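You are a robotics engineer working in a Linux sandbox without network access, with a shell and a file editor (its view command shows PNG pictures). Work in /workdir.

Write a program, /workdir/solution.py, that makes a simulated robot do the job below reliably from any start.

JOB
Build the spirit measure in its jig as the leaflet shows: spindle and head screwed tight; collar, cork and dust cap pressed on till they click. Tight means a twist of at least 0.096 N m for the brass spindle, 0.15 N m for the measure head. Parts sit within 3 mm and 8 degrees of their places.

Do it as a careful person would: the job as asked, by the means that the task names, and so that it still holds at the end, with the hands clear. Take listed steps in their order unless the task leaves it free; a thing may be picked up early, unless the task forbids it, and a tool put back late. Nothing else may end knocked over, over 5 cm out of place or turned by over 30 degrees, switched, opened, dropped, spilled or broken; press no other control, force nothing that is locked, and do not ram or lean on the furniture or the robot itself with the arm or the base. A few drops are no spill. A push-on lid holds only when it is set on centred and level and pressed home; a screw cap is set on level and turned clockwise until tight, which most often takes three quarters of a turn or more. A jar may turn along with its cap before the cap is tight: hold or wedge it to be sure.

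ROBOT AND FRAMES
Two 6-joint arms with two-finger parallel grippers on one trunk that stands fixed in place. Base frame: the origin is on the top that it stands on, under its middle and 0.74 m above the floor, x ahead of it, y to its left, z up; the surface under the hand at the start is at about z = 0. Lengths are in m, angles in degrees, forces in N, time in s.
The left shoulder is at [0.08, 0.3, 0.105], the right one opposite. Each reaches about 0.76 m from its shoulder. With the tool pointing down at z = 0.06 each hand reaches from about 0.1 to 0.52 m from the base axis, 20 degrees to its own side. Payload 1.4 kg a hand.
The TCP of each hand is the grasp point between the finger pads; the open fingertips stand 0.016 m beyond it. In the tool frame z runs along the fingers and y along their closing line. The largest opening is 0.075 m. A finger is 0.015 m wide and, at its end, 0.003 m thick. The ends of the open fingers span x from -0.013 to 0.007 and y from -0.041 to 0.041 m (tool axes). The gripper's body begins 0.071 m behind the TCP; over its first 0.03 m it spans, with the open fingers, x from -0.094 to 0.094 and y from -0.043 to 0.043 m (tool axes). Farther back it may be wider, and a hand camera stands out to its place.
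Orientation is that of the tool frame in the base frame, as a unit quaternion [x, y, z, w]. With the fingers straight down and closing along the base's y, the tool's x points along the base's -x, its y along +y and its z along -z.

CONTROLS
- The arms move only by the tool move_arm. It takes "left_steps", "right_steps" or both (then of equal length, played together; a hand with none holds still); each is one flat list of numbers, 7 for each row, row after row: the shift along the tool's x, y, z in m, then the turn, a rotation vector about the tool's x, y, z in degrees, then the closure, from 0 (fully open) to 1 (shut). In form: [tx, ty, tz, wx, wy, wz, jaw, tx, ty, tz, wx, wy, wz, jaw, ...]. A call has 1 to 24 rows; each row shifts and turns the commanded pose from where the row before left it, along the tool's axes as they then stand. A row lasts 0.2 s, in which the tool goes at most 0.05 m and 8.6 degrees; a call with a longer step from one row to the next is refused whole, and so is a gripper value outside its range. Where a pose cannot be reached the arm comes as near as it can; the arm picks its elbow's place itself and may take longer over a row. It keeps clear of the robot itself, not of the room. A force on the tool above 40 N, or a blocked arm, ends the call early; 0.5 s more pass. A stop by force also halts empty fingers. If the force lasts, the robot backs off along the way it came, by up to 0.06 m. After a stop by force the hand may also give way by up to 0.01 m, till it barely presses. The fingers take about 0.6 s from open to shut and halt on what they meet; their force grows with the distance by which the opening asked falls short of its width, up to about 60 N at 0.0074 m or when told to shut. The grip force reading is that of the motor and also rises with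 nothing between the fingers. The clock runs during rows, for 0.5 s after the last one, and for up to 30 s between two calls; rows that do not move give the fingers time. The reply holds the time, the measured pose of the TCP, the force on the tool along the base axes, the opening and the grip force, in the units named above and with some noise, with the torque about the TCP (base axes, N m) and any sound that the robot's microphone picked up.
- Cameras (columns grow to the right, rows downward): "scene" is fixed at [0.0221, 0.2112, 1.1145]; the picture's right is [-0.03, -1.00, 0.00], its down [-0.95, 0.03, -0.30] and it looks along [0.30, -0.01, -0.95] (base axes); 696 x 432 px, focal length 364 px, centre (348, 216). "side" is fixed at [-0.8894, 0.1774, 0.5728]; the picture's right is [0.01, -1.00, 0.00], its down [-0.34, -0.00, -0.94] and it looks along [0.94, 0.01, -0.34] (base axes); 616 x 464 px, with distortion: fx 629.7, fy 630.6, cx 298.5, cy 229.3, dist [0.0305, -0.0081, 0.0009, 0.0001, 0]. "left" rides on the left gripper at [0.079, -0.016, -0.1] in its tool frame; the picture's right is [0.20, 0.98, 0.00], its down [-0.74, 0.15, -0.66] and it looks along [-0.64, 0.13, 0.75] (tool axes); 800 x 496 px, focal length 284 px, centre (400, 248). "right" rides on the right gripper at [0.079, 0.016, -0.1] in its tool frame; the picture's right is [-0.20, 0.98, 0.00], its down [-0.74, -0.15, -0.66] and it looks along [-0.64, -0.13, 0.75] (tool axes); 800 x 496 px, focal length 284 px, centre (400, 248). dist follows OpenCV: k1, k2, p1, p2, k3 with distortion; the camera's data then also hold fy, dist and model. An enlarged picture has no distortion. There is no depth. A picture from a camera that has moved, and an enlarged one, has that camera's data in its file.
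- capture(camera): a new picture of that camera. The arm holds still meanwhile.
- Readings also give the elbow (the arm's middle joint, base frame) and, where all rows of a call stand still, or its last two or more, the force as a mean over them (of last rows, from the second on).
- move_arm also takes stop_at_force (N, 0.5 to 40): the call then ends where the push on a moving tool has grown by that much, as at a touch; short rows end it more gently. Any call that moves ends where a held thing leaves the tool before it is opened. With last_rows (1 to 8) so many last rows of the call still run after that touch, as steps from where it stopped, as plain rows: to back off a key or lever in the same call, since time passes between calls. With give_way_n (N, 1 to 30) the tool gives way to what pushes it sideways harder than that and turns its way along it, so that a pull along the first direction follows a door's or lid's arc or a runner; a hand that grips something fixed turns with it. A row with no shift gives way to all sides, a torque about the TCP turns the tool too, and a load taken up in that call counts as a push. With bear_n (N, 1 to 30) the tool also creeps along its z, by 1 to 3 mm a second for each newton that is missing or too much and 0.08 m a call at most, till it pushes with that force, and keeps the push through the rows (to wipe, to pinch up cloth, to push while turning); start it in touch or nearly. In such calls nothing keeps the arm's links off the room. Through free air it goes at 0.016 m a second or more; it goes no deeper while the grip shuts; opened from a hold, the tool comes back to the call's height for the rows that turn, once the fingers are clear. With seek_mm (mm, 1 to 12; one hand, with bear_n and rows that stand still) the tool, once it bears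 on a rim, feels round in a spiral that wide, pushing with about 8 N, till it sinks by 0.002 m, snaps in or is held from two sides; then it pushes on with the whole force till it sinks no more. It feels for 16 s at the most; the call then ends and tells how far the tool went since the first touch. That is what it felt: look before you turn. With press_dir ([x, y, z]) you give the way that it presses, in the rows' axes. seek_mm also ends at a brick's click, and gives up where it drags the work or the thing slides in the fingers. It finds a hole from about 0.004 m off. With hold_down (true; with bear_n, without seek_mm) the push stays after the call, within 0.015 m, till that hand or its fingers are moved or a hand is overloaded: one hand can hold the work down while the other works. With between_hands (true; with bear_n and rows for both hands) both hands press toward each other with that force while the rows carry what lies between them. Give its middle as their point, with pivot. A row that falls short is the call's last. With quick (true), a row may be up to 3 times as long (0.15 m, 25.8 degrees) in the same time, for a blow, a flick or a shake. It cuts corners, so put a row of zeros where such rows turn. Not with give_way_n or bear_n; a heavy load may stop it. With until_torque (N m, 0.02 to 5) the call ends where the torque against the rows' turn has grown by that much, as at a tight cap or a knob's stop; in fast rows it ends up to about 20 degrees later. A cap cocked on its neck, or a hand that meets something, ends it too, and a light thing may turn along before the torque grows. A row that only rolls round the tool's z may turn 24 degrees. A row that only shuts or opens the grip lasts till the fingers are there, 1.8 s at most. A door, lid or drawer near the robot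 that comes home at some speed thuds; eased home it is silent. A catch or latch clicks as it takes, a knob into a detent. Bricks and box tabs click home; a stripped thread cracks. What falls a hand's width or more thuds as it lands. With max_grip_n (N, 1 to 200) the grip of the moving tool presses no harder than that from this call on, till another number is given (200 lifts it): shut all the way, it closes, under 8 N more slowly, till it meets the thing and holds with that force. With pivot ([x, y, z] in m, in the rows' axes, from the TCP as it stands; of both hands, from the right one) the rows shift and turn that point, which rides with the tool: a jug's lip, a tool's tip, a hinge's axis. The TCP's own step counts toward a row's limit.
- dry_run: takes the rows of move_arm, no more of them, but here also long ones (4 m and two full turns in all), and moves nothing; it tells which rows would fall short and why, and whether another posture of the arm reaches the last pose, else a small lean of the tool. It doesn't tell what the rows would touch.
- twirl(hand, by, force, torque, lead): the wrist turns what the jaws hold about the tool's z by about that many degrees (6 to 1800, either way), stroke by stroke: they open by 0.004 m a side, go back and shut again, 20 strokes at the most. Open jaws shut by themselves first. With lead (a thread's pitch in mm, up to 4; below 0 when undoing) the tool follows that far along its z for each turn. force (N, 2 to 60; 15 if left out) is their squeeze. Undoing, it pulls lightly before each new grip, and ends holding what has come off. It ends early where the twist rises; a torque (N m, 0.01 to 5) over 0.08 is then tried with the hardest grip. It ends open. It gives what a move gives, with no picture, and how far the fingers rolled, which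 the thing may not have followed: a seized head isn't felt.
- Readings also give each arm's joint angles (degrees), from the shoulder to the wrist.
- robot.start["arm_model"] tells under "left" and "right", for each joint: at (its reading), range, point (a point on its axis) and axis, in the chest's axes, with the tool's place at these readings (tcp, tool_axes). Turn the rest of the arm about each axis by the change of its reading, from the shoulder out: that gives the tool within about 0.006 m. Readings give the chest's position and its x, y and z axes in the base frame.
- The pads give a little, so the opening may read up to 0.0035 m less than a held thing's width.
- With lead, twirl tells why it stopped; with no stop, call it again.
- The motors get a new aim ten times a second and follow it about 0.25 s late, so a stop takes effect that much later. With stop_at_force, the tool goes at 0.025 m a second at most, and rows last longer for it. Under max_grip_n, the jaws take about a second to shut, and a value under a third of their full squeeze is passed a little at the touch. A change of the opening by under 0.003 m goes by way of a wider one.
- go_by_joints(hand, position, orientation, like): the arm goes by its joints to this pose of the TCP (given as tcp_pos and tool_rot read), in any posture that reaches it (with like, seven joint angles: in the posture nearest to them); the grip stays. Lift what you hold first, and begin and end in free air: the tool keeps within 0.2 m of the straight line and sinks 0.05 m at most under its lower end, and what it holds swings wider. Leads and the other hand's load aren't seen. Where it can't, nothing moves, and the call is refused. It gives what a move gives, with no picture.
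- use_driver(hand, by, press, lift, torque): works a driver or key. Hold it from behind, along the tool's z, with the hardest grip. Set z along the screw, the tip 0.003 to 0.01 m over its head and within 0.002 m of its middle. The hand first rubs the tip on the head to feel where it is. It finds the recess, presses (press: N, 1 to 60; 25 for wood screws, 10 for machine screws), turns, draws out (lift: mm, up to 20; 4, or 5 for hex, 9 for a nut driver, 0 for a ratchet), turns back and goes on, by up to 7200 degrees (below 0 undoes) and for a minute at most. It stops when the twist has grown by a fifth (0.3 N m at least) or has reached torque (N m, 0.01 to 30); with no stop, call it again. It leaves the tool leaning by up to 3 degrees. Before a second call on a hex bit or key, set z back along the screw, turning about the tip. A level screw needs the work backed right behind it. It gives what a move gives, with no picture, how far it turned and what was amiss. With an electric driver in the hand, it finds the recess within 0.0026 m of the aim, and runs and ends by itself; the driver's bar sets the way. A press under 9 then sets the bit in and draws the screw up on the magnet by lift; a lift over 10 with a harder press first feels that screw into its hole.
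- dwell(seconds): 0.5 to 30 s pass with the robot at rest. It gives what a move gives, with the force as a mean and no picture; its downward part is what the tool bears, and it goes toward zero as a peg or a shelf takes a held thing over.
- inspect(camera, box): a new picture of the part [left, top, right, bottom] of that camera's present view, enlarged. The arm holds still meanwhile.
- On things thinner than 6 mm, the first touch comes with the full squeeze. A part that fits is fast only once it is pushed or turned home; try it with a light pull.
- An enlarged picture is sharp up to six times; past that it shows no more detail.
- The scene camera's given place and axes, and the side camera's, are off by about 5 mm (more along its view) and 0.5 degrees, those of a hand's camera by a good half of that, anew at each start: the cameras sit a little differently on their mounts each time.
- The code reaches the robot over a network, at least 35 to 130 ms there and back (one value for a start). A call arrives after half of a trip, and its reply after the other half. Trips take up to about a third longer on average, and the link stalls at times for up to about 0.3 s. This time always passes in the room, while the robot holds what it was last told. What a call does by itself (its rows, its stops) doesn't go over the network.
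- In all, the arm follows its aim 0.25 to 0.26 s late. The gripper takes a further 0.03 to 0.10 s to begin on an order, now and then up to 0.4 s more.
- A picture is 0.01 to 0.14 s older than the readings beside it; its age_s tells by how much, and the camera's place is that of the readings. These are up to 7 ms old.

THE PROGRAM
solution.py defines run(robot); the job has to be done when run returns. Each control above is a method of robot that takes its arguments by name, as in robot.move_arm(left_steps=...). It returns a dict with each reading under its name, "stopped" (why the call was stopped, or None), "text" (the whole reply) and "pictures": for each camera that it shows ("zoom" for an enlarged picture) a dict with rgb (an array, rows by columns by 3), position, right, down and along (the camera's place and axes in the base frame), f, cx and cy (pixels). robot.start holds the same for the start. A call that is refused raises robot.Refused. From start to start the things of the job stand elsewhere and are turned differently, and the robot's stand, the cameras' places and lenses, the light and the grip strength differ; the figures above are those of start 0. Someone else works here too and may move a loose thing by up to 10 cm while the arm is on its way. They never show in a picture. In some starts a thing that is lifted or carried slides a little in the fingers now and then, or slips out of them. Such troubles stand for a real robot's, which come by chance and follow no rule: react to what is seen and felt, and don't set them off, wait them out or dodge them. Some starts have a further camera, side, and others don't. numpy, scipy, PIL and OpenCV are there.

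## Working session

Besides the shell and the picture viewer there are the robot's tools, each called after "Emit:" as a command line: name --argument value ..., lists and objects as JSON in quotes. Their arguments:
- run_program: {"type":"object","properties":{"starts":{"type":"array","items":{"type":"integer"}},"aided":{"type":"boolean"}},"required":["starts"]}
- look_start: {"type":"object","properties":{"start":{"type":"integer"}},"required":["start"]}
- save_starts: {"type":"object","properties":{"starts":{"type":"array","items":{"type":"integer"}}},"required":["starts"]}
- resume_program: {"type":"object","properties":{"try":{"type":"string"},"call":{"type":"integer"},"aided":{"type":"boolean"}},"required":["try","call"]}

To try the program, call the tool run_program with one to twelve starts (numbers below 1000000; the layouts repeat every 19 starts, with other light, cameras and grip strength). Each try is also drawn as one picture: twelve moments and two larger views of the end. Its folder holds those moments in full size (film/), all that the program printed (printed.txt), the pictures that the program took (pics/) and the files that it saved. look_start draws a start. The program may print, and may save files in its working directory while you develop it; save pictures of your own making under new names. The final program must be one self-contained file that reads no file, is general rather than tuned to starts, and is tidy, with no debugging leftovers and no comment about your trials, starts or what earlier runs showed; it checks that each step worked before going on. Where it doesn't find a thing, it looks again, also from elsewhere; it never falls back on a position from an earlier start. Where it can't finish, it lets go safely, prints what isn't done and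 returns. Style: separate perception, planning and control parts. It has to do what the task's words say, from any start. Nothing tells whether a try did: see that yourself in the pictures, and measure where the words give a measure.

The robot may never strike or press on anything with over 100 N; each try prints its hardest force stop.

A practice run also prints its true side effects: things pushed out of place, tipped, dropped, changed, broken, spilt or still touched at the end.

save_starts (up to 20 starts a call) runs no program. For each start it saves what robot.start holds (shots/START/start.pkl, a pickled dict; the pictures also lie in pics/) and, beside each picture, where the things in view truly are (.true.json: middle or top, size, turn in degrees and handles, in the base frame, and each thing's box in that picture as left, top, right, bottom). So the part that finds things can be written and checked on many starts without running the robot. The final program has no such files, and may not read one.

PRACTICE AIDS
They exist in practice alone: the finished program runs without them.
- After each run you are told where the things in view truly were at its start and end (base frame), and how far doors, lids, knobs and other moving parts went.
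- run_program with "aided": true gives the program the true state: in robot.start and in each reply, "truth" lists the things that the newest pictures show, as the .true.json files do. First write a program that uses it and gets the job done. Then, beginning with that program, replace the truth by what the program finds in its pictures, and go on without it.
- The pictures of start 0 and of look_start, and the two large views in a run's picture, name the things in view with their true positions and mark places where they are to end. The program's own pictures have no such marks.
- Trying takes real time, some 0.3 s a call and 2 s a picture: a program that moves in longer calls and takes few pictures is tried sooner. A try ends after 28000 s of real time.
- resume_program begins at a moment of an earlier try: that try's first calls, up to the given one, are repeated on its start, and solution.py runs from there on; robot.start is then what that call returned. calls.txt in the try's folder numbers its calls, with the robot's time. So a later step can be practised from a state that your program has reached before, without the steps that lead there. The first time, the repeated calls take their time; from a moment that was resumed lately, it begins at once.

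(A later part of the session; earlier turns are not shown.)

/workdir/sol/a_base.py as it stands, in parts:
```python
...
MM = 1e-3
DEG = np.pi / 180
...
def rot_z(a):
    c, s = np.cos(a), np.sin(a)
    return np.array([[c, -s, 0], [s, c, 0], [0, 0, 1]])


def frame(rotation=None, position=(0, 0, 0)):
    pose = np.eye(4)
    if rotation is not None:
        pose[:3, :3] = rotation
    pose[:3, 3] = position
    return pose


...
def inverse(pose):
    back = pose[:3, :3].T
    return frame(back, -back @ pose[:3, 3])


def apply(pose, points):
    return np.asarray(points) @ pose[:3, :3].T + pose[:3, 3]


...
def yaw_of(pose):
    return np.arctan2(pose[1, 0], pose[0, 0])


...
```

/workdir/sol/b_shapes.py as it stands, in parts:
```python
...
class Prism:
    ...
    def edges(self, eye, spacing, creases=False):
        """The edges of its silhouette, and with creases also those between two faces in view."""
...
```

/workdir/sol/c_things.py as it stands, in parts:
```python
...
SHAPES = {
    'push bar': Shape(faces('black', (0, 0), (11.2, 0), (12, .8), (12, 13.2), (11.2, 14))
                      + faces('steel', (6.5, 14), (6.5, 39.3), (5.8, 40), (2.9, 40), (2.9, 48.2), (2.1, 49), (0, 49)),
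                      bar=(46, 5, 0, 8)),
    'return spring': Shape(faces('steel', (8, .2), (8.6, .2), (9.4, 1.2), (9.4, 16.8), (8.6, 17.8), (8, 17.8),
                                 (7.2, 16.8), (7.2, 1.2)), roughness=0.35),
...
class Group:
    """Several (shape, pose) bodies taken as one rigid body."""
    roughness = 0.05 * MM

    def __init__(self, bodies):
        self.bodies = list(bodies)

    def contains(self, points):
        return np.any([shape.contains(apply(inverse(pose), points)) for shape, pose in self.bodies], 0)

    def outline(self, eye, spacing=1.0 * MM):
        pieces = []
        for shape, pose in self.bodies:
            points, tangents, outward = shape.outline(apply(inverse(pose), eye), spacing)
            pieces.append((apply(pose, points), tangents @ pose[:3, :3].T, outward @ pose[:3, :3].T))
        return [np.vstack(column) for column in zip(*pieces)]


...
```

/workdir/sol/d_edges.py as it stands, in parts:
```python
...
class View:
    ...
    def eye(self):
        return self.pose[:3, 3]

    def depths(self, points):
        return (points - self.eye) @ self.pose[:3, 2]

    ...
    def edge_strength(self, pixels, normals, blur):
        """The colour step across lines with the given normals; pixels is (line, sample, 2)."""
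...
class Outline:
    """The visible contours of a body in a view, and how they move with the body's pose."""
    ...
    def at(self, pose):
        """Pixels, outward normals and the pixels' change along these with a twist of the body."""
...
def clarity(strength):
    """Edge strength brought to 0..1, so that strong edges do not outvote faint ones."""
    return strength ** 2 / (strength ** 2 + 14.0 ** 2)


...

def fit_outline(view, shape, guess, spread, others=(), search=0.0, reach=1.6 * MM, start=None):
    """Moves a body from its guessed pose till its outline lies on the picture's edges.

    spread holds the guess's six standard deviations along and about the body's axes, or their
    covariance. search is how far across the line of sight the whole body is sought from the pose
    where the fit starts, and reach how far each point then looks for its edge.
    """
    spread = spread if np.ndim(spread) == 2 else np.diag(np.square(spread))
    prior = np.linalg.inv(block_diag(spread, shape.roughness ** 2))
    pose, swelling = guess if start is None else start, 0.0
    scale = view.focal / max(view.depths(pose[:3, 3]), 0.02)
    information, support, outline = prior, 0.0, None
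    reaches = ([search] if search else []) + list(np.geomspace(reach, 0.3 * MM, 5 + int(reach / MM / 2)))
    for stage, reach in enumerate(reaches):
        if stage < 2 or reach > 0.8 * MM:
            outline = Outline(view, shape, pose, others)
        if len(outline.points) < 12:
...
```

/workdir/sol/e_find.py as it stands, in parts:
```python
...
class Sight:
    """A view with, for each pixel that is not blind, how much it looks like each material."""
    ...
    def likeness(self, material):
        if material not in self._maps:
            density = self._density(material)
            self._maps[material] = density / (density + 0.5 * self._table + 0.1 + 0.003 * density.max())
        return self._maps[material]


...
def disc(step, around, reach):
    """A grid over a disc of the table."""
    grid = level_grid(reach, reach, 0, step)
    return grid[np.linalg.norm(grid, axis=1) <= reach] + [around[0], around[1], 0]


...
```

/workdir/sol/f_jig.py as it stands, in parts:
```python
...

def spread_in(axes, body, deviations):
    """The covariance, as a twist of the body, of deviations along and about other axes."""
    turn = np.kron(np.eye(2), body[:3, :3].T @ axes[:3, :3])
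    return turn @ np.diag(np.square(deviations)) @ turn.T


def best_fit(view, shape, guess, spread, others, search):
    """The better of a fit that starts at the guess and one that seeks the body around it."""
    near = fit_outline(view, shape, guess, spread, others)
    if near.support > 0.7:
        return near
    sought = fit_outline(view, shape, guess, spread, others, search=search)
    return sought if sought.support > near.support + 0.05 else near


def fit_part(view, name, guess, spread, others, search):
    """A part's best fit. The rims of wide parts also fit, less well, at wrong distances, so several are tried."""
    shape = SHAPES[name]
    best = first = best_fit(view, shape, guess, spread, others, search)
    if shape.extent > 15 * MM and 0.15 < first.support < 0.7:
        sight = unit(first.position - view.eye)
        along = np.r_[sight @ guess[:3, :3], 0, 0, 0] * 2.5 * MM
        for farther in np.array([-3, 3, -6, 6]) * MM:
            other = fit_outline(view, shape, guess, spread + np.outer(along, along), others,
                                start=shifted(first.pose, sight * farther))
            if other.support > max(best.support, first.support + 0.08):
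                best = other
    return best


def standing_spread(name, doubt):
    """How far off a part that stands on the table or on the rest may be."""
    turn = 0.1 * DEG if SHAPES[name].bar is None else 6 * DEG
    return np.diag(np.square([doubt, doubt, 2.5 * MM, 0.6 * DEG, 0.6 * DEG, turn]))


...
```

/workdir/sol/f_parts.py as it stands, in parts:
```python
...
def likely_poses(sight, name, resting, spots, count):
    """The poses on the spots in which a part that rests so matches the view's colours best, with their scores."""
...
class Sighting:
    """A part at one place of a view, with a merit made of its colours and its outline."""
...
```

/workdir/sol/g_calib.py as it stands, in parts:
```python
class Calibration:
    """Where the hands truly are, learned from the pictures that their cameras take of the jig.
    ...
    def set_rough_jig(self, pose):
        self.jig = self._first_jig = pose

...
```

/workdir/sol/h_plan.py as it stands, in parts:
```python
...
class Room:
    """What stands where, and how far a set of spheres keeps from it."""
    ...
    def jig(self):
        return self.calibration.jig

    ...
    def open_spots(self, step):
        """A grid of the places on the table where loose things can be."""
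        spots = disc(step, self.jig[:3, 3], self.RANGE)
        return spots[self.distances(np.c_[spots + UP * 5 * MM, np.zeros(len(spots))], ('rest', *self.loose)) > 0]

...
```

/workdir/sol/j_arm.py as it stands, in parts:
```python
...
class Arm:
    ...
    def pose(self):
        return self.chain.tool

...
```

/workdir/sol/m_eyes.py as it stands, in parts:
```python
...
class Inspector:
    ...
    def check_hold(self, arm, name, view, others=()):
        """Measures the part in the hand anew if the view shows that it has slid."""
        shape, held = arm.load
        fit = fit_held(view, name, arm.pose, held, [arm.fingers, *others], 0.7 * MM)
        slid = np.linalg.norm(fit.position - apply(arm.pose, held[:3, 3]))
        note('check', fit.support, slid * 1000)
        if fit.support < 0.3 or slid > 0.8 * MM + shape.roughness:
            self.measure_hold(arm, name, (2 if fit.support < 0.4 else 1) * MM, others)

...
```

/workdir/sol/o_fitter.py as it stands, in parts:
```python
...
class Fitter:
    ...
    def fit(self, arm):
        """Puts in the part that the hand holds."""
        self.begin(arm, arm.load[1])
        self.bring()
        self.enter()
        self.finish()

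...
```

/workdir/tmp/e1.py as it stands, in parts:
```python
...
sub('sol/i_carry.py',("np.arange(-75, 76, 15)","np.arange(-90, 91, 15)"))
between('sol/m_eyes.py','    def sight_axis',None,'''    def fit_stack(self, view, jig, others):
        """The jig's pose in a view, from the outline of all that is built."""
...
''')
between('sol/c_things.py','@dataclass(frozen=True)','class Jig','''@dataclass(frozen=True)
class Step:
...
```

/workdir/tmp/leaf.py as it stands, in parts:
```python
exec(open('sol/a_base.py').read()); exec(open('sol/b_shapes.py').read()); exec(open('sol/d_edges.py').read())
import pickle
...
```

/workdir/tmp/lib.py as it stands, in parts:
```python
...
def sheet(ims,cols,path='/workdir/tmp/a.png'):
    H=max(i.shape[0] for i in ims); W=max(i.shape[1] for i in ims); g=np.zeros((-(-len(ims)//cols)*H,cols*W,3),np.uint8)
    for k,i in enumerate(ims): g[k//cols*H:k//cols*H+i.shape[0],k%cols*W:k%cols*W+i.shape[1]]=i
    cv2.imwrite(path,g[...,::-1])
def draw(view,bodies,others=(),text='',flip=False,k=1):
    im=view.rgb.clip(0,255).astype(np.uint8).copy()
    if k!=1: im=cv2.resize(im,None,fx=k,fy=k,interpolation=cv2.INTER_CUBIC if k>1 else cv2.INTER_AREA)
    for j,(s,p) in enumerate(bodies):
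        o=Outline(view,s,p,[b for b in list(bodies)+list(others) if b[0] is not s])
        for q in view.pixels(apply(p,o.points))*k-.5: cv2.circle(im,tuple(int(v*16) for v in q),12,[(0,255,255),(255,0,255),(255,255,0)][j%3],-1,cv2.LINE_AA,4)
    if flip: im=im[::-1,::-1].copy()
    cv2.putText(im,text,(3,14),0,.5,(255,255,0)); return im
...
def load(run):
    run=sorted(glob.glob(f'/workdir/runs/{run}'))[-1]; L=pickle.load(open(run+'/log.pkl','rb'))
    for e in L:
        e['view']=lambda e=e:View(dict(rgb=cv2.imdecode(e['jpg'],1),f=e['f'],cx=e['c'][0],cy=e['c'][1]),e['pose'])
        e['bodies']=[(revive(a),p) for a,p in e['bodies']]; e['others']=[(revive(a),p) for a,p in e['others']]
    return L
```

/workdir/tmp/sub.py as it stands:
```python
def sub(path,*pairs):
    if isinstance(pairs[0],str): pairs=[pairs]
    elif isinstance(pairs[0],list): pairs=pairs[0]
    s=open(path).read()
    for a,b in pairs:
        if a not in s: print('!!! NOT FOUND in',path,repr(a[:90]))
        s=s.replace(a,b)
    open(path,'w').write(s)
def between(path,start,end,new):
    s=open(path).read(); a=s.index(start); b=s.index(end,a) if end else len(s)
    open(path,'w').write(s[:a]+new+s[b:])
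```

```bash
cd /workdir; cut -c1-230 runs/019_start30/notes.txt | head -150; grep 'seen:\|true\|seat' runs/019_start16/notes.txt | cut -c1-230
```

```text
[0]    16 seen: bar 0.58/5, spring 0.60/6, spindle 0.71/6, red 0.58/4, tube 0.57/7, green 0.45/4, head 0.47/4, collar 0.60/6, cork 0.60/6, cap 0.77/6 
[1]    34 mount right 0.87 [ 2.34  0.66 -3.22  2.6  -1.96  0.59]
[2]    36 mount right 0.72 [ 2.36  0.59 -3.48 -0.43 -2.54 -3.02]
[3]    38 mount right 0.65 [ 2.3   0.58 -3.47 -0.63 -2.57 -3.49]
[4]    38 jig right 0.76 [-30.42 -26.08 -20.98  -0.7    5.75  -0.9 ]
[5]    42 jig right 0.64 [ 1.23  4.29 -5.12  0.24  0.93  0.49]
[6]    45 jig right 0.72 [-1.11  0.52  0.68  0.13 -0.17  0.38]
[7]    48 jig right 0.73 [ 0.19  0.29 -0.29 -0.08 -0.07  0.05]
[8]    52 jig right 0.74 [ 1.32  0.64  1.03  0.17  0.08 -0.16]
[9]    55 jig right 0.70 [-1.17  0.82  1.54 -0.08  0.06  0.09]
[10]    58 jig right 0.73 [ 1.97  0.65  0.1   0.38 -0.09  0.04]
[11]    61 jig right 0.72 [ 0.17 -1.46  0.22  0.03 -0.04 -0.01]
   61 right 8 [ 1.47 -0.61 -0.27 -5.07 -0.13 -0.21  0.    0.07  0.07  0.34  0.4  -0.   -0.01  0.03 -0.02 -0.06 -0.06 -0.09] [-0.44 -0.45 -0.65] [ 0.2  -0.12  0.03] [406.79 174.57] [6.31 2.09 0.  ]
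[12]    77 mount left 0.88 [ 1.49 -1.03  1.76 -1.61 -3.17  0.69]
[13]    79 mount left 0.79 [ 1.5  -1.    1.67 -0.59 -3.35  1.91]
[14]    80 mount left 0.86 [ 1.45 -0.99  1.75 -0.41 -3.41  2.12]
[15]    80 jig left 0.64 [-10.08   6.36  -5.69   1.4    0.73   0.61]
[16]    86 jig left 0.67 [-2.7  -4.63 -1.6  -0.69  0.23 -0.73]
[17]    90 jig left 0.63 [-1.79 -2.21 -0.3  -0.69  0.83  0.03]
[18]    94 jig left 0.73 [ 0.27 -0.64  0.38 -0.18 -0.02  0.29]
[19]    98 jig left 0.67 [-0.73  0.44 -0.7  -0.2  -0.1  -0.32]
[20]   102 jig left 0.67 [ 0.29  0.84 -1.22  0.05  0.1   0.03]
[21]   105 jig left 0.70 [-0.17  1.15 -1.2   0.26  0.04 -0.07]
[22]   110 jig left 0.63 [-0.59 -0.67  0.35 -0.3   0.46  0.01]
  110 left 8 [ 2.17  0.04 -0.4  -0.19  1.3   2.11  0.    0.02  0.05  0.27  0.1   0.   -0.05 -0.    0.   -0.04 -0.01 -0.09] [-0.33  0.29  0.  ] [-0.15 -0.43 -0.02] [405.08 176.72] [4.6  4.24 0.  ]
[23]   118 seen: bar 0.18/449!!, spring 0.20/468!! 
[24]   124 seen: bar 0.62/17, spring 0.60/17, red 0.46/15, green 0.25/16, cap 0.18/345!! 
[25]   129 seen: bar 0.48/17, spring 0.65/15, red 0.60/14, cork 0.65/16, cap 0.74/17 
[26]   135 seen: tube 0.60/13 
  146 grasp left 20.00 29.79 
[27]   156 seen: bar 0.42/17, housing 0.32/21, red 0.55/15, green 0.52/17 
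[28]   156 locate push bar 0.55 [ 0.64  0.57 -1.2 ] z -2.20
[29]   156 locate push bar 0.53 [-0.11 -0.09  0.26] z -1.94
  156 reach [ -2.49   2.52 -55.35]
[30]   161 locate push bar 0.51 [-0.35 -0.19  0.75] z -1.20
  161 reach [-1.05  0.2  -1.32]
  163 shut push bar 12.20 16.50
[31]   166 held push bar 0.44 [10.73  0.21 34.76] [-0.04  0.21 -0.22] [-20.01  -0.05]
  171 check 0.40 0.18
[32]   171 stack 0.56 [-0.78 -0.24 -0.21 -0.09  0.09 -0.12]
  174 check 0.38 0.24
[33]   174 stack 0.57 [-0.3  -0.25  0.01 -0.16  0.16 -0.  ]
  174 line [ 0.61 -0.62  0.01] 0.96 over 4.36
  175 line [ 0.51 -0.28  0.01] 0.89 over 4.24
  176 line [0.6  0.05 0.01] 0.90 over 4.25
  178 line [-0.66  0.34  0.  ] 0.70 over 4.34
  179 check 0.37 0.20
[34]   179 stack 0.58 [ 0.18 -0.35 -0.2  -0.2   0.1   0.  ]
  179 line [0.94 0.1  0.01] 0.98 over 4.49
  180 line [0.81 0.09 0.01] 0.94 over 4.63
  182 line [-0.2   0.16  0.  ] 0.86 over 4.67
  183 dip h 28.70 off [0.06 0.22] lean 1.10 w 12.20 [-5.4, 0.9, 1.9] [0.07, -0.02, -0.01] [-0.02  1.69 -0.09 -0.07  0.08  0.13]
  186 wiggle h 28.61 off [-0.33 -0.18] lean 1.10 w 12.20 [-4.8, 2.0, 1.7] [0.07, 0.02, 0.0] [ 0.07  1.64 -0.05 -0.06  0.09  0.1 ]
  186 check 0.44 0.26
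[35]   186 stack 0.62 [-1.02 -0.14 -0.76 -0.12  0.17 -0.12]
  186 seen h 29.39 off [ 0.73 -0.25] lean 1.00 w 12.20 [-4.8, 2.0, 1.7] [0.07, 0.02, 0.0] [ 0.02  1.67 -0.04 -0.11  0.01  0.15]
  186 farther -2.72
  188 check 0.38 0.25
[36]   188 stack 0.59 [-0.84 -0.65  0.35 -0.2   0.09 -0.15]
  188 line [-0.56 -0.59  0.  ] 0.84 over 3.90
  190 line [ 0.57 -0.14  0.  ] 0.94 over 2.99
  191 line [ 0.5  -0.14  0.  ] 0.93 over 2.99
  192 dip h 28.54 off [-0.47  0.77] lean 1.18 w 12.20 [-5.1, 1.5, 2.7] [0.07, -0.04, -0.02] [-0.    1.7  -0.15  0.01  0.02  0.07]
  194 wiggle h 28.61 off [-0.27  0.54] lean 1.16 w 12.20 [-5.6, 1.3, 1.7] [0.03, -0.06, -0.02] [-0.01  1.66 -0.08 -0.    0.03  0.06]
  194 check 0.44 0.17
[37]   194 stack 0.62 [-0.41 -0.4  -0.78 -0.16  0.1  -0.07]
  194 seen h 29.74 off [-0.72  0.32] lean 1.17 w 12.20 [-5.6, 1.3, 1.7] [0.03, -0.06, -0.02] [-0.06  1.62 -0.02 -0.08 -0.05  0.09]
  194 farther -2.23
  197 check 0.39 0.59
[38]   197 stack 0.61 [-0.31 -0.6   0.32 -0.25  0.06 -0.09]
  197 line [ 1.82 -0.84  0.87] 1.19 over 1.44
  198 line [ 0.75 -0.29  1.08] 1.03 over 1.22
  200 line [0.09 0.26 0.82] 0.89 over 1.48
  201 line [0.16 0.54 0.67] 0.89 over 1.62
  202 check 0.39 0.60
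[39]   202 stack 0.60 [-1.02 -0.51 -0.22 -0.21  0.09 -0.2 ]
  202 line [-0.34 -0.4  -0.  ] 0.80 over 3.15
  204 dip h 29.36 off [ 0.77 -0.75] lean 0.90 w 12.20 [-5.9, 2.2, 2.4] [-0.03, -0.1, -0.01] [-0.06  1.84 -0.15  0.02  0.09  0.01]
  206 wiggle h 29.40 off [ 0.73 -1.27] lean 0.99 w 12.20 [-4.5, 2.1, 2.6] [0.08, -0.01, 0.01] [-0.02  1.65  0.12 -0.2   0.08  0.03]
  206 check 0.39 0.52
[40]   206 stack 0.61 [-0.86 -0.48 -0.84 -0.16  0.14 -0.15]
  206 seen h 30.13 off [ 0.47 -1.24] lean 0.92 w 12.20 [-4.5, 2.1, 2.6] [0.08, -0.01, 0.01] [-0.06  1.66  0.12 -0.22  0.01  0.05]
  206 farther -1.68
  208 check 0.39 0.75
[41]   208 stack 0.57 [-0.69 -0.93  0.29 -0.25  0.1  -0.16]
  208 line [-1.56  1.07  0.54] 0.97 over 1.76
  210 line [0.4  0.36 0.01] 0.32 over 3.12
  212 dip h 29.38 off [-0.55  1.08] lean 0.41 w 12.20 [-5.1, 1.4, 3.4] [0.07, 0.0, 0.01] [ 0.01  1.81 -0.12  0.02  0.02  0.07]
  214 wiggle h 29.32 off [-0.36  0.94] lean 0.50 w 12.20 [-5.3, 1.9, 3.0] [0.02, -0.07, -0.01] [-0.02  1.67  0.05 -0.13  0.02  0.13]
  214 check 0.38 0.75
[42]   214 stack 0.61 [-0.46 -0.27 -0.72 -0.2   0.07 -0.17]
  214 seen h 30.50 off [-0.69  0.29] lean 0.46 w 12.20 [-5.3, 1.9, 3.0] [0.02, -0.07, -0.01] [-0.01  1.7   0.06 -0.16 -0.01  0.13]
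  214 farther -1.16
  216 check 0.37 0.64
[43]   216 stack 0.58 [-0.34 -0.49  0.32 -0.22  0.   -0.23]
  216 line [1.74 0.59 0.29] 0.54 over 2.01
  218 line [-1.07  0.64  0.51] 0.45 over 1.79
  219 line [1.   0.03 0.69] 0.56 over 1.62
  220 line [ 0.88 -0.17  0.61] 0.61 over 1.69
  221 check 0.35 0.87
[44]   221 stack 0.60 [-0.8  -0.48 -0.22 -0.21  0.08 -0.25]
  221 line [ 0.22 -0.35  0.  ] 0.60 over 2.35
  223 dip h 30.01 off [1.2  0.13] lean 0.53 w 12.20 [-5.9, 2.5, 2.9] [0.0, -0.08, 0.0] [ 0.01  1.84 -0.02 -0.08  0.08  0.02]
  226 wiggle h 30.14 off [ 1.47 -0.06] lean 0.50 w 12.20 [-3.1, 1.2, 4.0] [0.05, 0.06, 0.02] [-0.02  1.82  0.04 -0.07  0.08  0.06]
  226 check 0.41 0.90
[45]   226 held push bar 0.40 [11.18  0.04 33.47] [-0.59  0.07  0.86] [-19.37   0.01]
[46]   226 stack 0.61 [-0.81 -0.48 -0.6  -0.18  0.1  -0.25]
  226 seen h 30.29 off [ 1.31 -0.79] lean 0.30 w 12.20 [-3.1, 1.2, 4.0] [0.05, 0.06, 0.02] [-0.03  1.89  0.04 -0.14  0.04  0.06]
  226 farther -1.46
  228 check 0.33 0.60
[47]   228 stack 0.58 [-0.44 -0.59  0.14 -0.23  0.05 -0.22]
  228 line [-1.84 -1.11  0.  ] 0.68 over 3.56
  230 line [-0.34  0.23 -0.  ] 0.81 over 3.08
  232 dip h 29.65 off [-1.16 -0.44] lean 0.67 w 12.20 [-7.5, 2.9, 2.3] [0.06, -0.08, -0.01] [ 0.05  1.87 -0.13  0.01  0.01  0.05]
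  234 wiggle h 29.67 off [-0.81 -0.58] lean 0.65 w 12.20 [-5.4, 0.7, 3.5] [0.06, -0.01, 0.01] [ 0.02  1.78 -0.01 -0.06  0.02  0.03]
  234 check 0.42 0.87
[48]   234 stack 0.63 [-0.01 -0.08 -0.81 -0.17  0.07 -0.12]
  234 seen h 30.63 off [-1.28 -0.77] lean 0.70 w 12.20 [-5.4, 0.7, 3.5] [0.06, -0.01, 0.01] [-0.02  1.78 -0.   -0.12 -0.01  0.07]
  234 farther -0.97
  236 check 0.36 0.74
[49]   236 stack 0.58 [-0.1  -0.75  0.56 -0.22 -0.02 -0.21]
  236 line [ 1.88 -0.29 -0.  ] 0.85 over 2.60
  238 line [-0.    0.54  0.16] 0.92 over 2.13
  239 line [-0.19  0.13  0.17] 0.80 over 2.13
  241 dip h 30.54 off [ 0.25 -2.3 ] lean 0.73 w 12.20 [-7.7, 3.7, 1.2] [0.04, -0.13, 0.03] [-0.09  2.   -0.11 -0.    0.01  0.05]
  243 wiggle h 30.60 off [-0.04 -2.59] lean 0.74 w 12.20 [-4.0, 1.6, 3.6] [0.08, 0.07, 0.0] [-0.04  1.97 -0.06 -0.02 -0.    0.07]
  243 check 0.39 0.89
[50]   243 stack 0.62 [-1.19 -0.37 -0.56 -0.17  0.1  -0.27]
  243 seen h 32.03 off [ 0.74 -2.91] lean 0.75 w 12.20 [-4.0, 1.6, 3.6] [0.08, 0.07, 0.0] [-0.03  1.98 -0.   -0.14 -0.04  0.09]
  243 farther 1.07
  245 check 0.39 0.45
[51]   245 stack 0.64 [-0.76 -0.45  0.07 -0.2   0.08 -0.23]
  245 line [-4.02  3.24 -0.01] 0.83 over 3.78
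  247 check 0.43 0.73
[52]   247 stack 0.62 [-0.86 -1.01  0.11 -0.21  0.04 -0.11]
  247 line [ 1.48 -0.71  0.01] 0.46 over 2.44
  249 line [ 0.61 -0.6   0.01] 0.36 over 2.38
  250 line [0.68 0.06 0.01] 0.44 over 2.38
  251 line [-1.1   0.86  0.  ] 0.60 over 2.71
  252 check 0.36 0.52
[53]   252 stack 0.61 [-0.76 -0.49  0.01 -0.24  0.13 -0.07]
  252 line [ 0.09 -0.35  0.01] 0.40 over 2.82
  254 dip h 29.74 off [0.61 1.67] lean 0.20 w 12.20 [-7.1, 0.8, 1.7] [0.02, -0.11, 0.0] [ 0.02  1.79 -0.02  0.05  0.06  0.08]
  257 wiggle h 29.76 off [1.09 1.6 ] lean 0.21 w 12.20 [-3.8, 0.8, 3.4] [0.08, 0.04, 0.04] [-0.06  1.73  0.07  0.02  0.05 -0.01]
  257 check 0.39 0.50
[54]   257 stack 0.61 [-0.11 -0.25 -0.67 -0.16  0.12 -0.01]
  257 seen h 30.59 off [0.43 1.58] lean 0.10 w 12.20 [-3.8, 0.8, 3.4] [0.08, 0.04, 0.04] [-0.1   1.74  0.09 -0.06 -0.01  0.05]
  257 farther -1.02
  259 check 0.35 0.69
[55]   259 stack 0.60 [-0.06 -0.53  0.4  -0.24  0.08 -0.03]
[0]    10 seen: bar 0.72/9, spring 0.52/9, housing 0.38/9, red 0.66/10, tube 0.65/8, green 0.58/10, head 0.61/9, collar 0.84/7, cork 0.63/8, cap 0.83/8 
[23]   117 seen:  
[24]   122 seen: spindle 0.57/28!!, green 0.33/29!! 
[25]   128 seen: bar 0.66/20, spring 0.57/20, red 0.55/26!!, green 0.49/29!!, head 0.50/20 
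[34]   156 seat push bar 0.49 [-0.31 -0.27 20.14] [0.03 0.44]
  156    true push bar [0.02, 0.069] yaw 89.00 tilt 0 [0.315, 0.25]
```

```bash
cd /workdir && cat show.py tmp/lib.py | head -60; grep -n "FAILURE\|held\|true\|seat\|seen h" runs/019_start30/notes.txt | cut -c1-130 | sed -n 10,60p; ./show.py 2 1 019_start30:31,35,37,46
```

```text
#!/usr/bin/env python3
# usage: show.py cols scale run:idx,idx ...
exec(open('/workdir/tmp/lib.py').read())
import os
if os.path.exists('/workdir/tmp/a.png'): os.remove('/workdir/tmp/a.png')
ims=[]
for a in sys.argv[3:]:
    r,ix=a.split(':'); L=load(r)
    for i in ix.split(','):
        for j in (range(int(i.split('-')[0]),int(i.split('-')[1])+1) if '-' in i else [int(i)]):
            e=L[j]; v=e['view'](); ims.append(draw(v,e['bodies'],e['others'],text=f"{r[-7:]}[{j}] "+e['text'][:60],flip=v.size[0]==800,k=float(sys.argv[2])))
sheet(ims,int(sys.argv[1]))
import glob,pickle,json,sys,time
for _f in sorted(glob.glob('/workdir/sol/[a-y]_*.py')): exec(compile(open(_f).read(),_f,'exec'))
np.set_printoptions(precision=2,suppress=True,linewidth=200)
def sheet(ims,cols,path='/workdir/tmp/a.png'):
    H=max(i.shape[0] for i in ims); W=max(i.shape[1] for i in ims); g=np.zeros((-(-len(ims)//cols)*H,cols*W,3),np.uint8)
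    for k,i in enumerate(ims): g[k//cols*H:k//cols*H+i.shape[0],k%cols*W:k%cols*W+i.shape[1]]=i
    cv2.imwrite(path,g[...,::-1])
def draw(view,bodies,others=(),text='',flip=False,k=1):
    im=view.rgb.clip(0,255).astype(np.uint8).copy()
    if k!=1: im=cv2.resize(im,None,fx=k,fy=k,interpolation=cv2.INTER_CUBIC if k>1 else cv2.INTER_AREA)
    for j,(s,p) in enumerate(bodies):
        o=Outline(view,s,p,[b for b in list(bodies)+list(others) if b[0] is not s])
        for q in view.pixels(apply(p,o.points))*k-.5: cv2.circle(im,tuple(int(v*16) for v in q),12,[(0,255,255),(255,0,255),(255,255,0)][j%3],-1,cv2.LINE_AA,4)
    if flip: im=im[::-1,::-1].copy()
    cv2.putText(im,text,(3,14),0,.5,(255,255,0)); return im
def revive(d):
    if isinstance(d,str): return SHAPES[d]
    if d[0]=='Group': return Group([(revive(a),p) for a,p in d[1]])
    return globals()[d[0]](*d[1:])
def load(run):
    run=sorted(glob.glob(f'/workdir/runs/{run}'))[-1]; L=pickle.load(open(run+'/log.pkl','rb'))
    for e in L:
        e['view']=lambda e=e:View(dict(rgb=cv2.imdecode(e['jpg'],1),f=e['f'],cx=e['c'][0],cy=e['c'][1]),e['pose'])
        e['bodies']=[(revive(a),p) for a,p in e['bodies']]; e['others']=[(revive(a),p) for a,p in e['others']]
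    return L
147:  257 seen h 30.59 off [0.43 1.58] lean 0.10 w 12.20 [-3.8, 0.8, 3.4] [0.08, 0.04, 0.04] [-0.1   1.74  0.09 -0.06 -0.01  0.05]
162:  268 seen h 30.95 off [ 0.6 -0.3] lean 0.24 w 12.20 [-2.5, 1.3, 3.7] [0.07, 0.07, 0.02] [-0.07  1.9   0.01 -0.16  0.01  0.04]
164:  271 FAILURE push bar the push bar does not go in
165:  271    true push bar [0.034, 0.084] yaw 29.00 tilt 1 [0.401, 0.166]
177:  282 seen h 31.16 off [-0.16 -0.53] lean 0.77 w 12.20 [-5.3, 1.8, 3.2] [0.05, 0.02, 0.03] [ 0.01  1.95 -0.01 -0.14  0.02  0.0
186:  288 seen h 31.28 off [-0.02 -0.56] lean 0.85 w 12.20 [-4.1, 1.3, 3.4] [-0.01, -0.15, 0.0] [-0.08  1.83  0.04 -0.16  0.05  0.
201:  300 seen h 32.12 off [ 0.11 -1.73] lean 0.67 w 12.20 [-6.8, 2.4, 3.4] [0.03, -0.04, -0.01] [-0.09  2.12 -0.02 -0.18  0.02  0
216:  312 seen h 30.74 off [0.52 1.19] lean 0.32 w 12.20 [-2.8, 1.0, 3.1] [0.09, 0.08, 0.06] [-0.03  1.75  0.07 -0.16  0.02  0.05]
228:  322 seen h 31.09 off [ 0.6  -0.66] lean 0.57 w 12.20 [-4.4, 1.0, 3.1] [0.04, -0.09, 0.04] [-0.04  1.75  0.04 -0.22 -0.    0.
231:[71]   324 held push bar 0.37 [11.18 -0.02 33.27] [-0.82  0.13  1.51] [-19.83   0.14]
241:  333 seen h 30.09 off [-0.93  0.37] lean 0.39 w 12.20 [-4.7, 0.7, 2.0] [0.07, -0.03, 0.07] [-0.05  1.74 -0.08 -0.13 -0.02  0.
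252:  342 seen h 31.46 off [-0.17 -2.82] lean 0.36 w 12.20 [-5.9, 1.1, 3.9] [0.02, -0.01, -0.01] [-0.07  1.81  0.08 -0.25 -0.08  0
264:  352 seen h 30.41 off [0.34 1.17] lean 0.74 w 12.20 [-3.1, 0.9, 4.1] [0.02, 0.0, 0.0] [-0.1   1.75  0.01 -0.01 -0.15  0.02]
276:  362 seen h 30.72 off [ 0.05 -0.04] lean 0.52 w 12.20 [-4.4, 1.0, 3.8] [0.06, 0.02, 0.02] [-0.11  1.75  0.01 -0.16 -0.02  0.0
278:  364 FAILURE push bar the push bar does not go in
279:  364    true push bar [0.032, 0.082] yaw 28.00 tilt 0 [0.4, 0.166]
282:[80]   370 held push bar 0.42 [11.23  0.05 32.72] [-0.65  0.23  0.91] [-19.23  -0.15]
293:[85]   390 held push bar 0.71 [ 5.26  0.28 34.97] [ 0.07  0.28 -0.16] [-9.08 -0.49]
308:  404 seen h 24.34 off [ 0.42 -0.5 ] lean 1.33 w 11.90 [-7.2, 2.1, -0.8] [-0.01, -0.06, -0.02] [-0.03  1.   -0.16  0.35  0.02 
311:[91]   409 seat push bar 0.68 [-0.18 -0.48 19.82] [-0.31  0.52]
312:  409    true push bar [0.02, 0.069] yaw 45.00 tilt 0 [0.399, 0.166]
```

View /workdir/tmp/a.png

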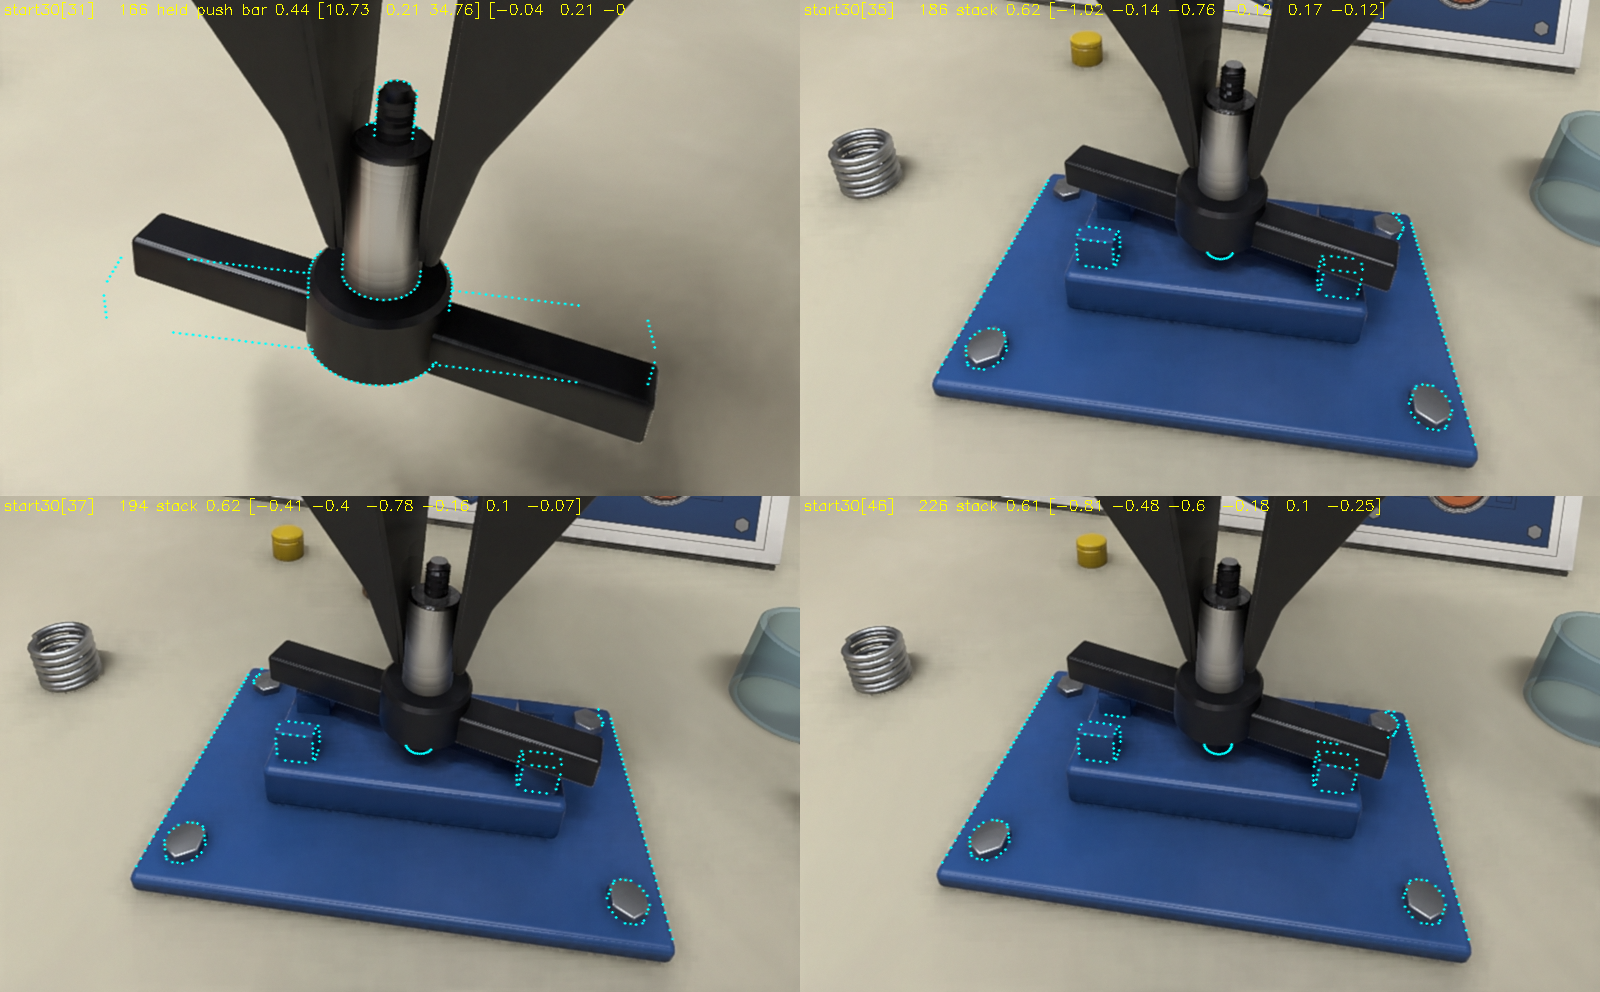

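```bash
cd /workdir && cat > tmp/edit.py <<'E'
import sys; sys.path.insert(0,'/workdir/tmp')
from sub import *
between('sol/f_jig.py','def best_fit','def fit_part','''def best_turn(view, shape, pose, others):
    """The pose, turned about its axis so that the cross bar's outline lies on the most edges."""
    outline = Outline(view, shape, pose, others)
    blur = 0.5 * MM * view.focal / view.depths(pose[:3, 3])

    def score(turned):
        pixels, normals, _ = outline.at(turned)
        return clarity(view.edge_strength(pixels[:, None], normals, blur)).sum()
    return max((pose @ frame(rot_z(turn * DEG)) for turn in np.arange(-36, 37, 1.5)), key=score)


def best_fit(view, shape, guess, spread, others, search):
    """The best of a fit that starts at the guess, one that seeks the body around it and one that turns its cross bar."""
    best = fit_outline(view, shape, guess, spread, others)
    if best.support < 0.7:
        sought = fit_outline(view, shape, guess, spread, others, search=search)
        best = sought if sought.support > best.support + 0.05 else best
    if shape.bar is not None and 0 < best.support < 0.7:
        start = best_turn(view, shape, best.pose, others)
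        turned = guess @ frame(rot_z(yaw_of(inverse(guess) @ start)))
        other = fit_outline(view, shape, turned, spread_in(guess, turned, spread), others, start=start)
        best = other if other.support > best.support else best
    return best


''')
between('sol/f_jig.py','def spread_in','def best_turn','''def spread_in(axes, body, spread):
    """The covariance, as a twist of the body, of a spread along and about other axes."""
    turn = np.kron(np.eye(2), body[:3, :3].T @ axes[:3, :3])
    return turn @ covariance_of(spread) @ turn.T


''')
sub('sol/d_edges.py',[("    spread = spread if np.ndim(spread) == 2 else np.diag(np.square(spread))\n","    spread = covariance_of(spread)\n"),
("def fit_outline(",'''def covariance_of(spread):
    """A spread is a covariance or a list of standard deviations."""
    return spread if np.ndim(spread) == 2 else np.diag(np.square(spread))


def fit_outline(''')])
sub('sol/c_things.py','''taken as one rigid body."""
    roughness = 0.05 * MM
''','''taken as one rigid body."""
    roughness = 0.05 * MM
    bar = None
''')
sub('sol/m_eyes.py',"        slid = np.linalg.norm(fit.position - apply(arm.pose, held[:3, 3]))\n","        slid = np.linalg.norm(apply(fit.pose - arm.pose @ held, [0 if shape.bar is None else shape.extent, 0, 0]))\n")
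E
python tmp/edit.py; cat > tmp/t1.py <<'E'
exec(open('/workdir/tmp/lib.py').read())
L=load('019_start30')
for i in (28,29,30,31,46):
    e=L[i]; v=e['view'](); s,p=e['bodies'][0]; t=time.time()
    f=fit_part(v,'push bar',p,standing_spread('push bar',3*MM),e['others'],3*MM); print(e['text'][:40],f.support,yaw_of(inverse(p)@f.pose)/DEG,time.time()-t)
e=L[0]; v=e['view'](); seen=np.unpackbits(e['seen'])[:v.size.prod()].reshape(v.size[::-1]); im=draw(v,e['bodies']); im[seen==0]//=2
a=cv2.resize(im,None,fx=.45,fy=.45,interpolation=cv2.INTER_AREA)
e=L[27]; v=e['view'](); b=draw(v,e['bodies'],flip=True)
sheet([a,b],2)
E
python tmp/t1.py
```

```text
  156 locate push bar 0.55 [ 0.64  0.57  0.7208690833087658 -13.51719699772544 0.11053323745727539
  156 locate push bar 0.53 [-0.11 -0.09  0.7600650312507669 -13.597810817920838 0.12072467803955078
  161 locate push bar 0.51 [-0.35 -0.19  0.7106279978463843 -13.243507229905024 0.11820602416992188
  166 held push bar 0.44 [10.73  0.21 34 0.6811966619124884 -15.156057929555093 0.15010690689086914
  226 stack 0.61 [-0.81 -0.48 -0.6  -0.1 0.24751229836291727 -0.03950495706799516 0.14045381546020508
```

View /workdir/tmp/a.png

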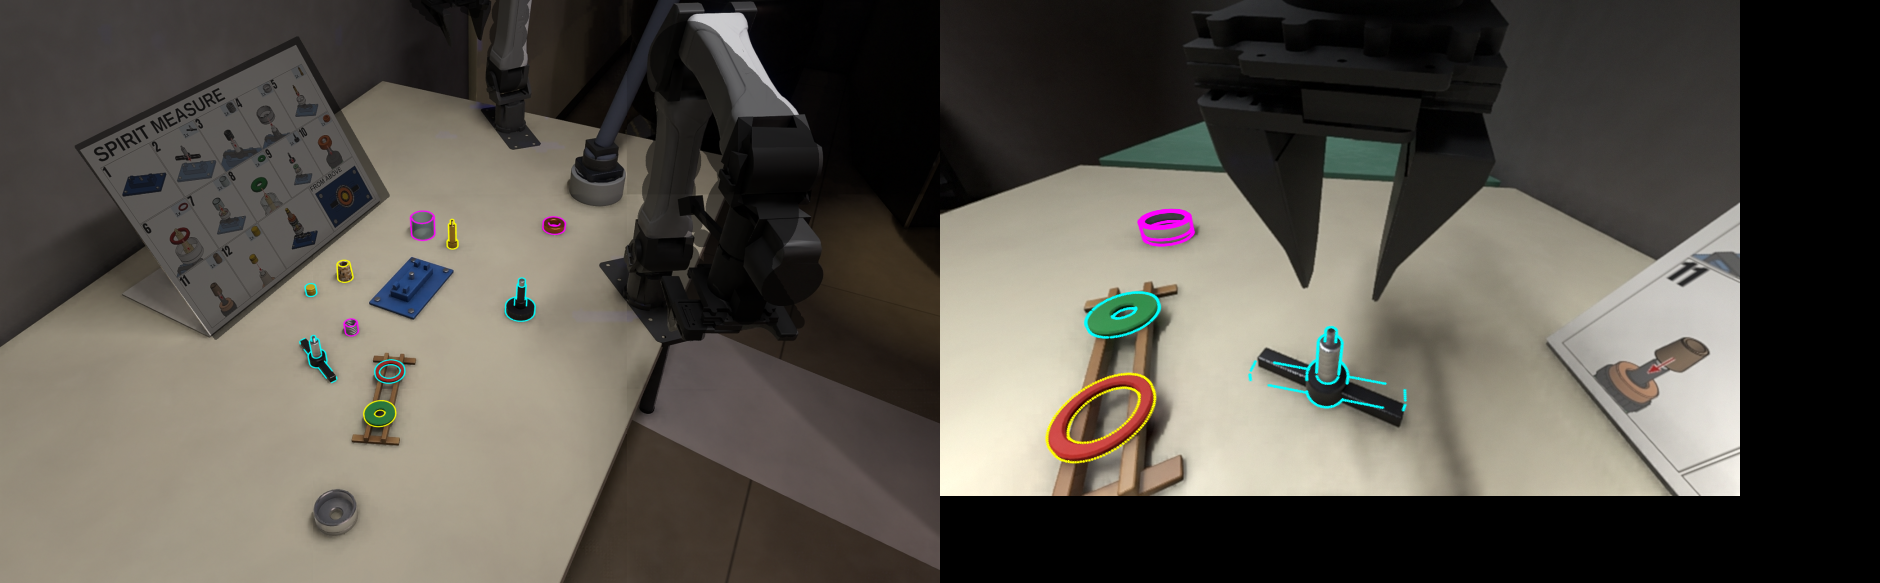

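```bash
cd /workdir && cat tmp/dataset.py; cat > tmp/t1.py <<'E'
exec(open('/workdir/tmp/lib.py').read())
L=load('019_start30')
e=L[0]; v=e['view'](); seen=np.unpackbits(e['seen'])[:v.size.prod()].reshape(v.size[::-1]); s=Sight(v,1-seen)
c=e['truth']['chrome housing']['centre'] if 'chrome housing' in e['truth'] else [.585,.535]
spots=disc(3*MM,c,.05)
for p,sc in likely_poses(s,'chrome housing',np.eye(4),spots,3):
    g=Sighting(v,'chrome housing',p,sc); print(p[:3,3],sc,g.merit/sc)
x,y=v.pixels(np.array([c[0],c[1],.01])).astype(int); sl=np.s_[y-80:y+80,x-80:x+80]
ims=[v.rgb[sl].astype(np.uint8)]+[np.dstack([s.likeness(m)[sl]*255]*3).astype(np.uint8) for m in ('chrome','table','edge')]
ims.append(draw(v,[(SHAPES['chrome housing'],g.pose)])[sl])
print(s.features[y-40:y+50:10,x])
sheet([cv2.resize(i,None,fx=2,fy=2) for i in ims],5)
E
python tmp/t1.py
```

```text
import sys; sys.path.insert(0,'/workdir/tmp')
from lib import *
def truth_pose(t): return upright(np.array(t['centre']) - UP * SHAPES[t['name']].height / 2, t['yaw'] * DEG)
def entries(kind, runs='0[12][0-9]_*', first=False):
    for r in sorted(glob.glob('/workdir/runs/'+runs)):
        try: L=pickle.load(open(r+'/log.pkl','rb'))
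        except Exception: continue
        k=0
        for e in L:
            if 'truth' in e and e['text'].split()[1]==kind:
                v=View(dict(rgb=cv2.imdecode(e['jpg'],1),f=e['f'],cx=e['c'][0],cy=e['c'][1]),e['pose'])
                yield r[14:]+':%d'%k,v,e; k+=1
                if first: break
[0.58 0.53 0.  ] 0.6575253912284549 0.47761558496320594
[0.59 0.55 0.  ] 0.34950245571675276 0.13432690760317442
[0.57 0.55 0.  ] 0.27833477386647026 0.06105482948467401
[[-0.01  0.15 -0.6 ]
 [-0.03  0.14 -0.97]
 [-0.04  0.15 -0.61]
 [-0.03  0.14 -0.47]
 [ 0.01  0.04 -0.7 ]
 [ 0.   -0.02 -0.43]
 [-0.02  0.07 -0.53]
 [-0.04  0.15 -0.53]
 [-0.    0.01 -0.22]]
```

View /workdir/tmp/a.png

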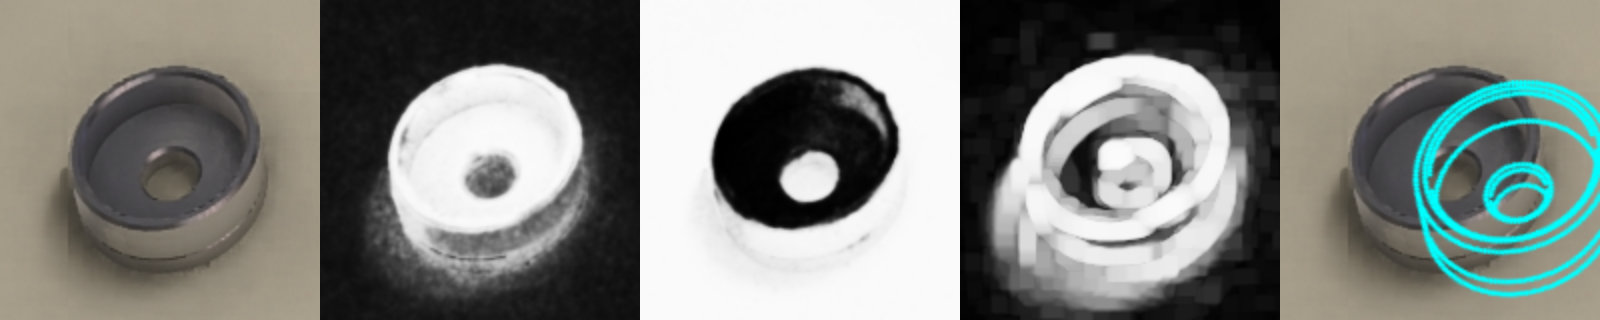

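```bash
cd /workdir && cat > tmp/t1.py <<'E'
exec(open('/workdir/tmp/lib.py').read())
L=load('019_start30')
e=L[0]; v=e['view'](); seen=np.unpackbits(e['seen'])[:v.size.prod()].reshape(v.size[::-1]); s=Sight(v,1-seen)
ck=pickle.load(open('runs/019_start30/ck.pkl','rb')); st=pickle.loads(ck[min(ck)])
room=Room(Calibration()); room.calibration.set_rough_jig(st['cal']['_first_jig']); room.leaflet=st['room']['leaflet']
spots=room.open_spots(3*MM); print(np.linalg.norm(spots-[.585,.535,0],axis=1).min(), room.jig[:2,3], yaw_of(room.jig)/DEG, room.leaflet[:2,3],yaw_of(room.leaflet)/DEG)
for p,sc in likely_poses(s,'chrome housing',np.eye(4),spots,8):
    g=Sighting(v,'chrome housing',p,sc); print(p[:3,3],sc,g.merit/sc)
E
python tmp/t1.py
```

```text
0.0015558920271022897 [0.4  0.17] 45.6 [ 0.6  -0.02] -137.8
[0.58 0.53 0.  ] 0.657202898445776 0.19271504184783406
[0.59 0.55 0.  ] 0.42735215095476914 0.12697840402336447
[0.03 0.05 0.  ] 0.39685708385402874 0.05524458459902405
[0.   0.05 0.  ] 0.3905711611785458 0.060367805322863094
[0.04 0.03 0.  ] 0.35566853668730136 0.06836252669736735
[ 0.08 -0.19  0.  ] 0.33843444565595204 0.0458498959468411
[-0.02  0.05  0.  ] 0.3304940374557581 0.0699226576432487
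[0.57 0.54 0.  ] 0.31810793903587903 0.08855779731270794
```

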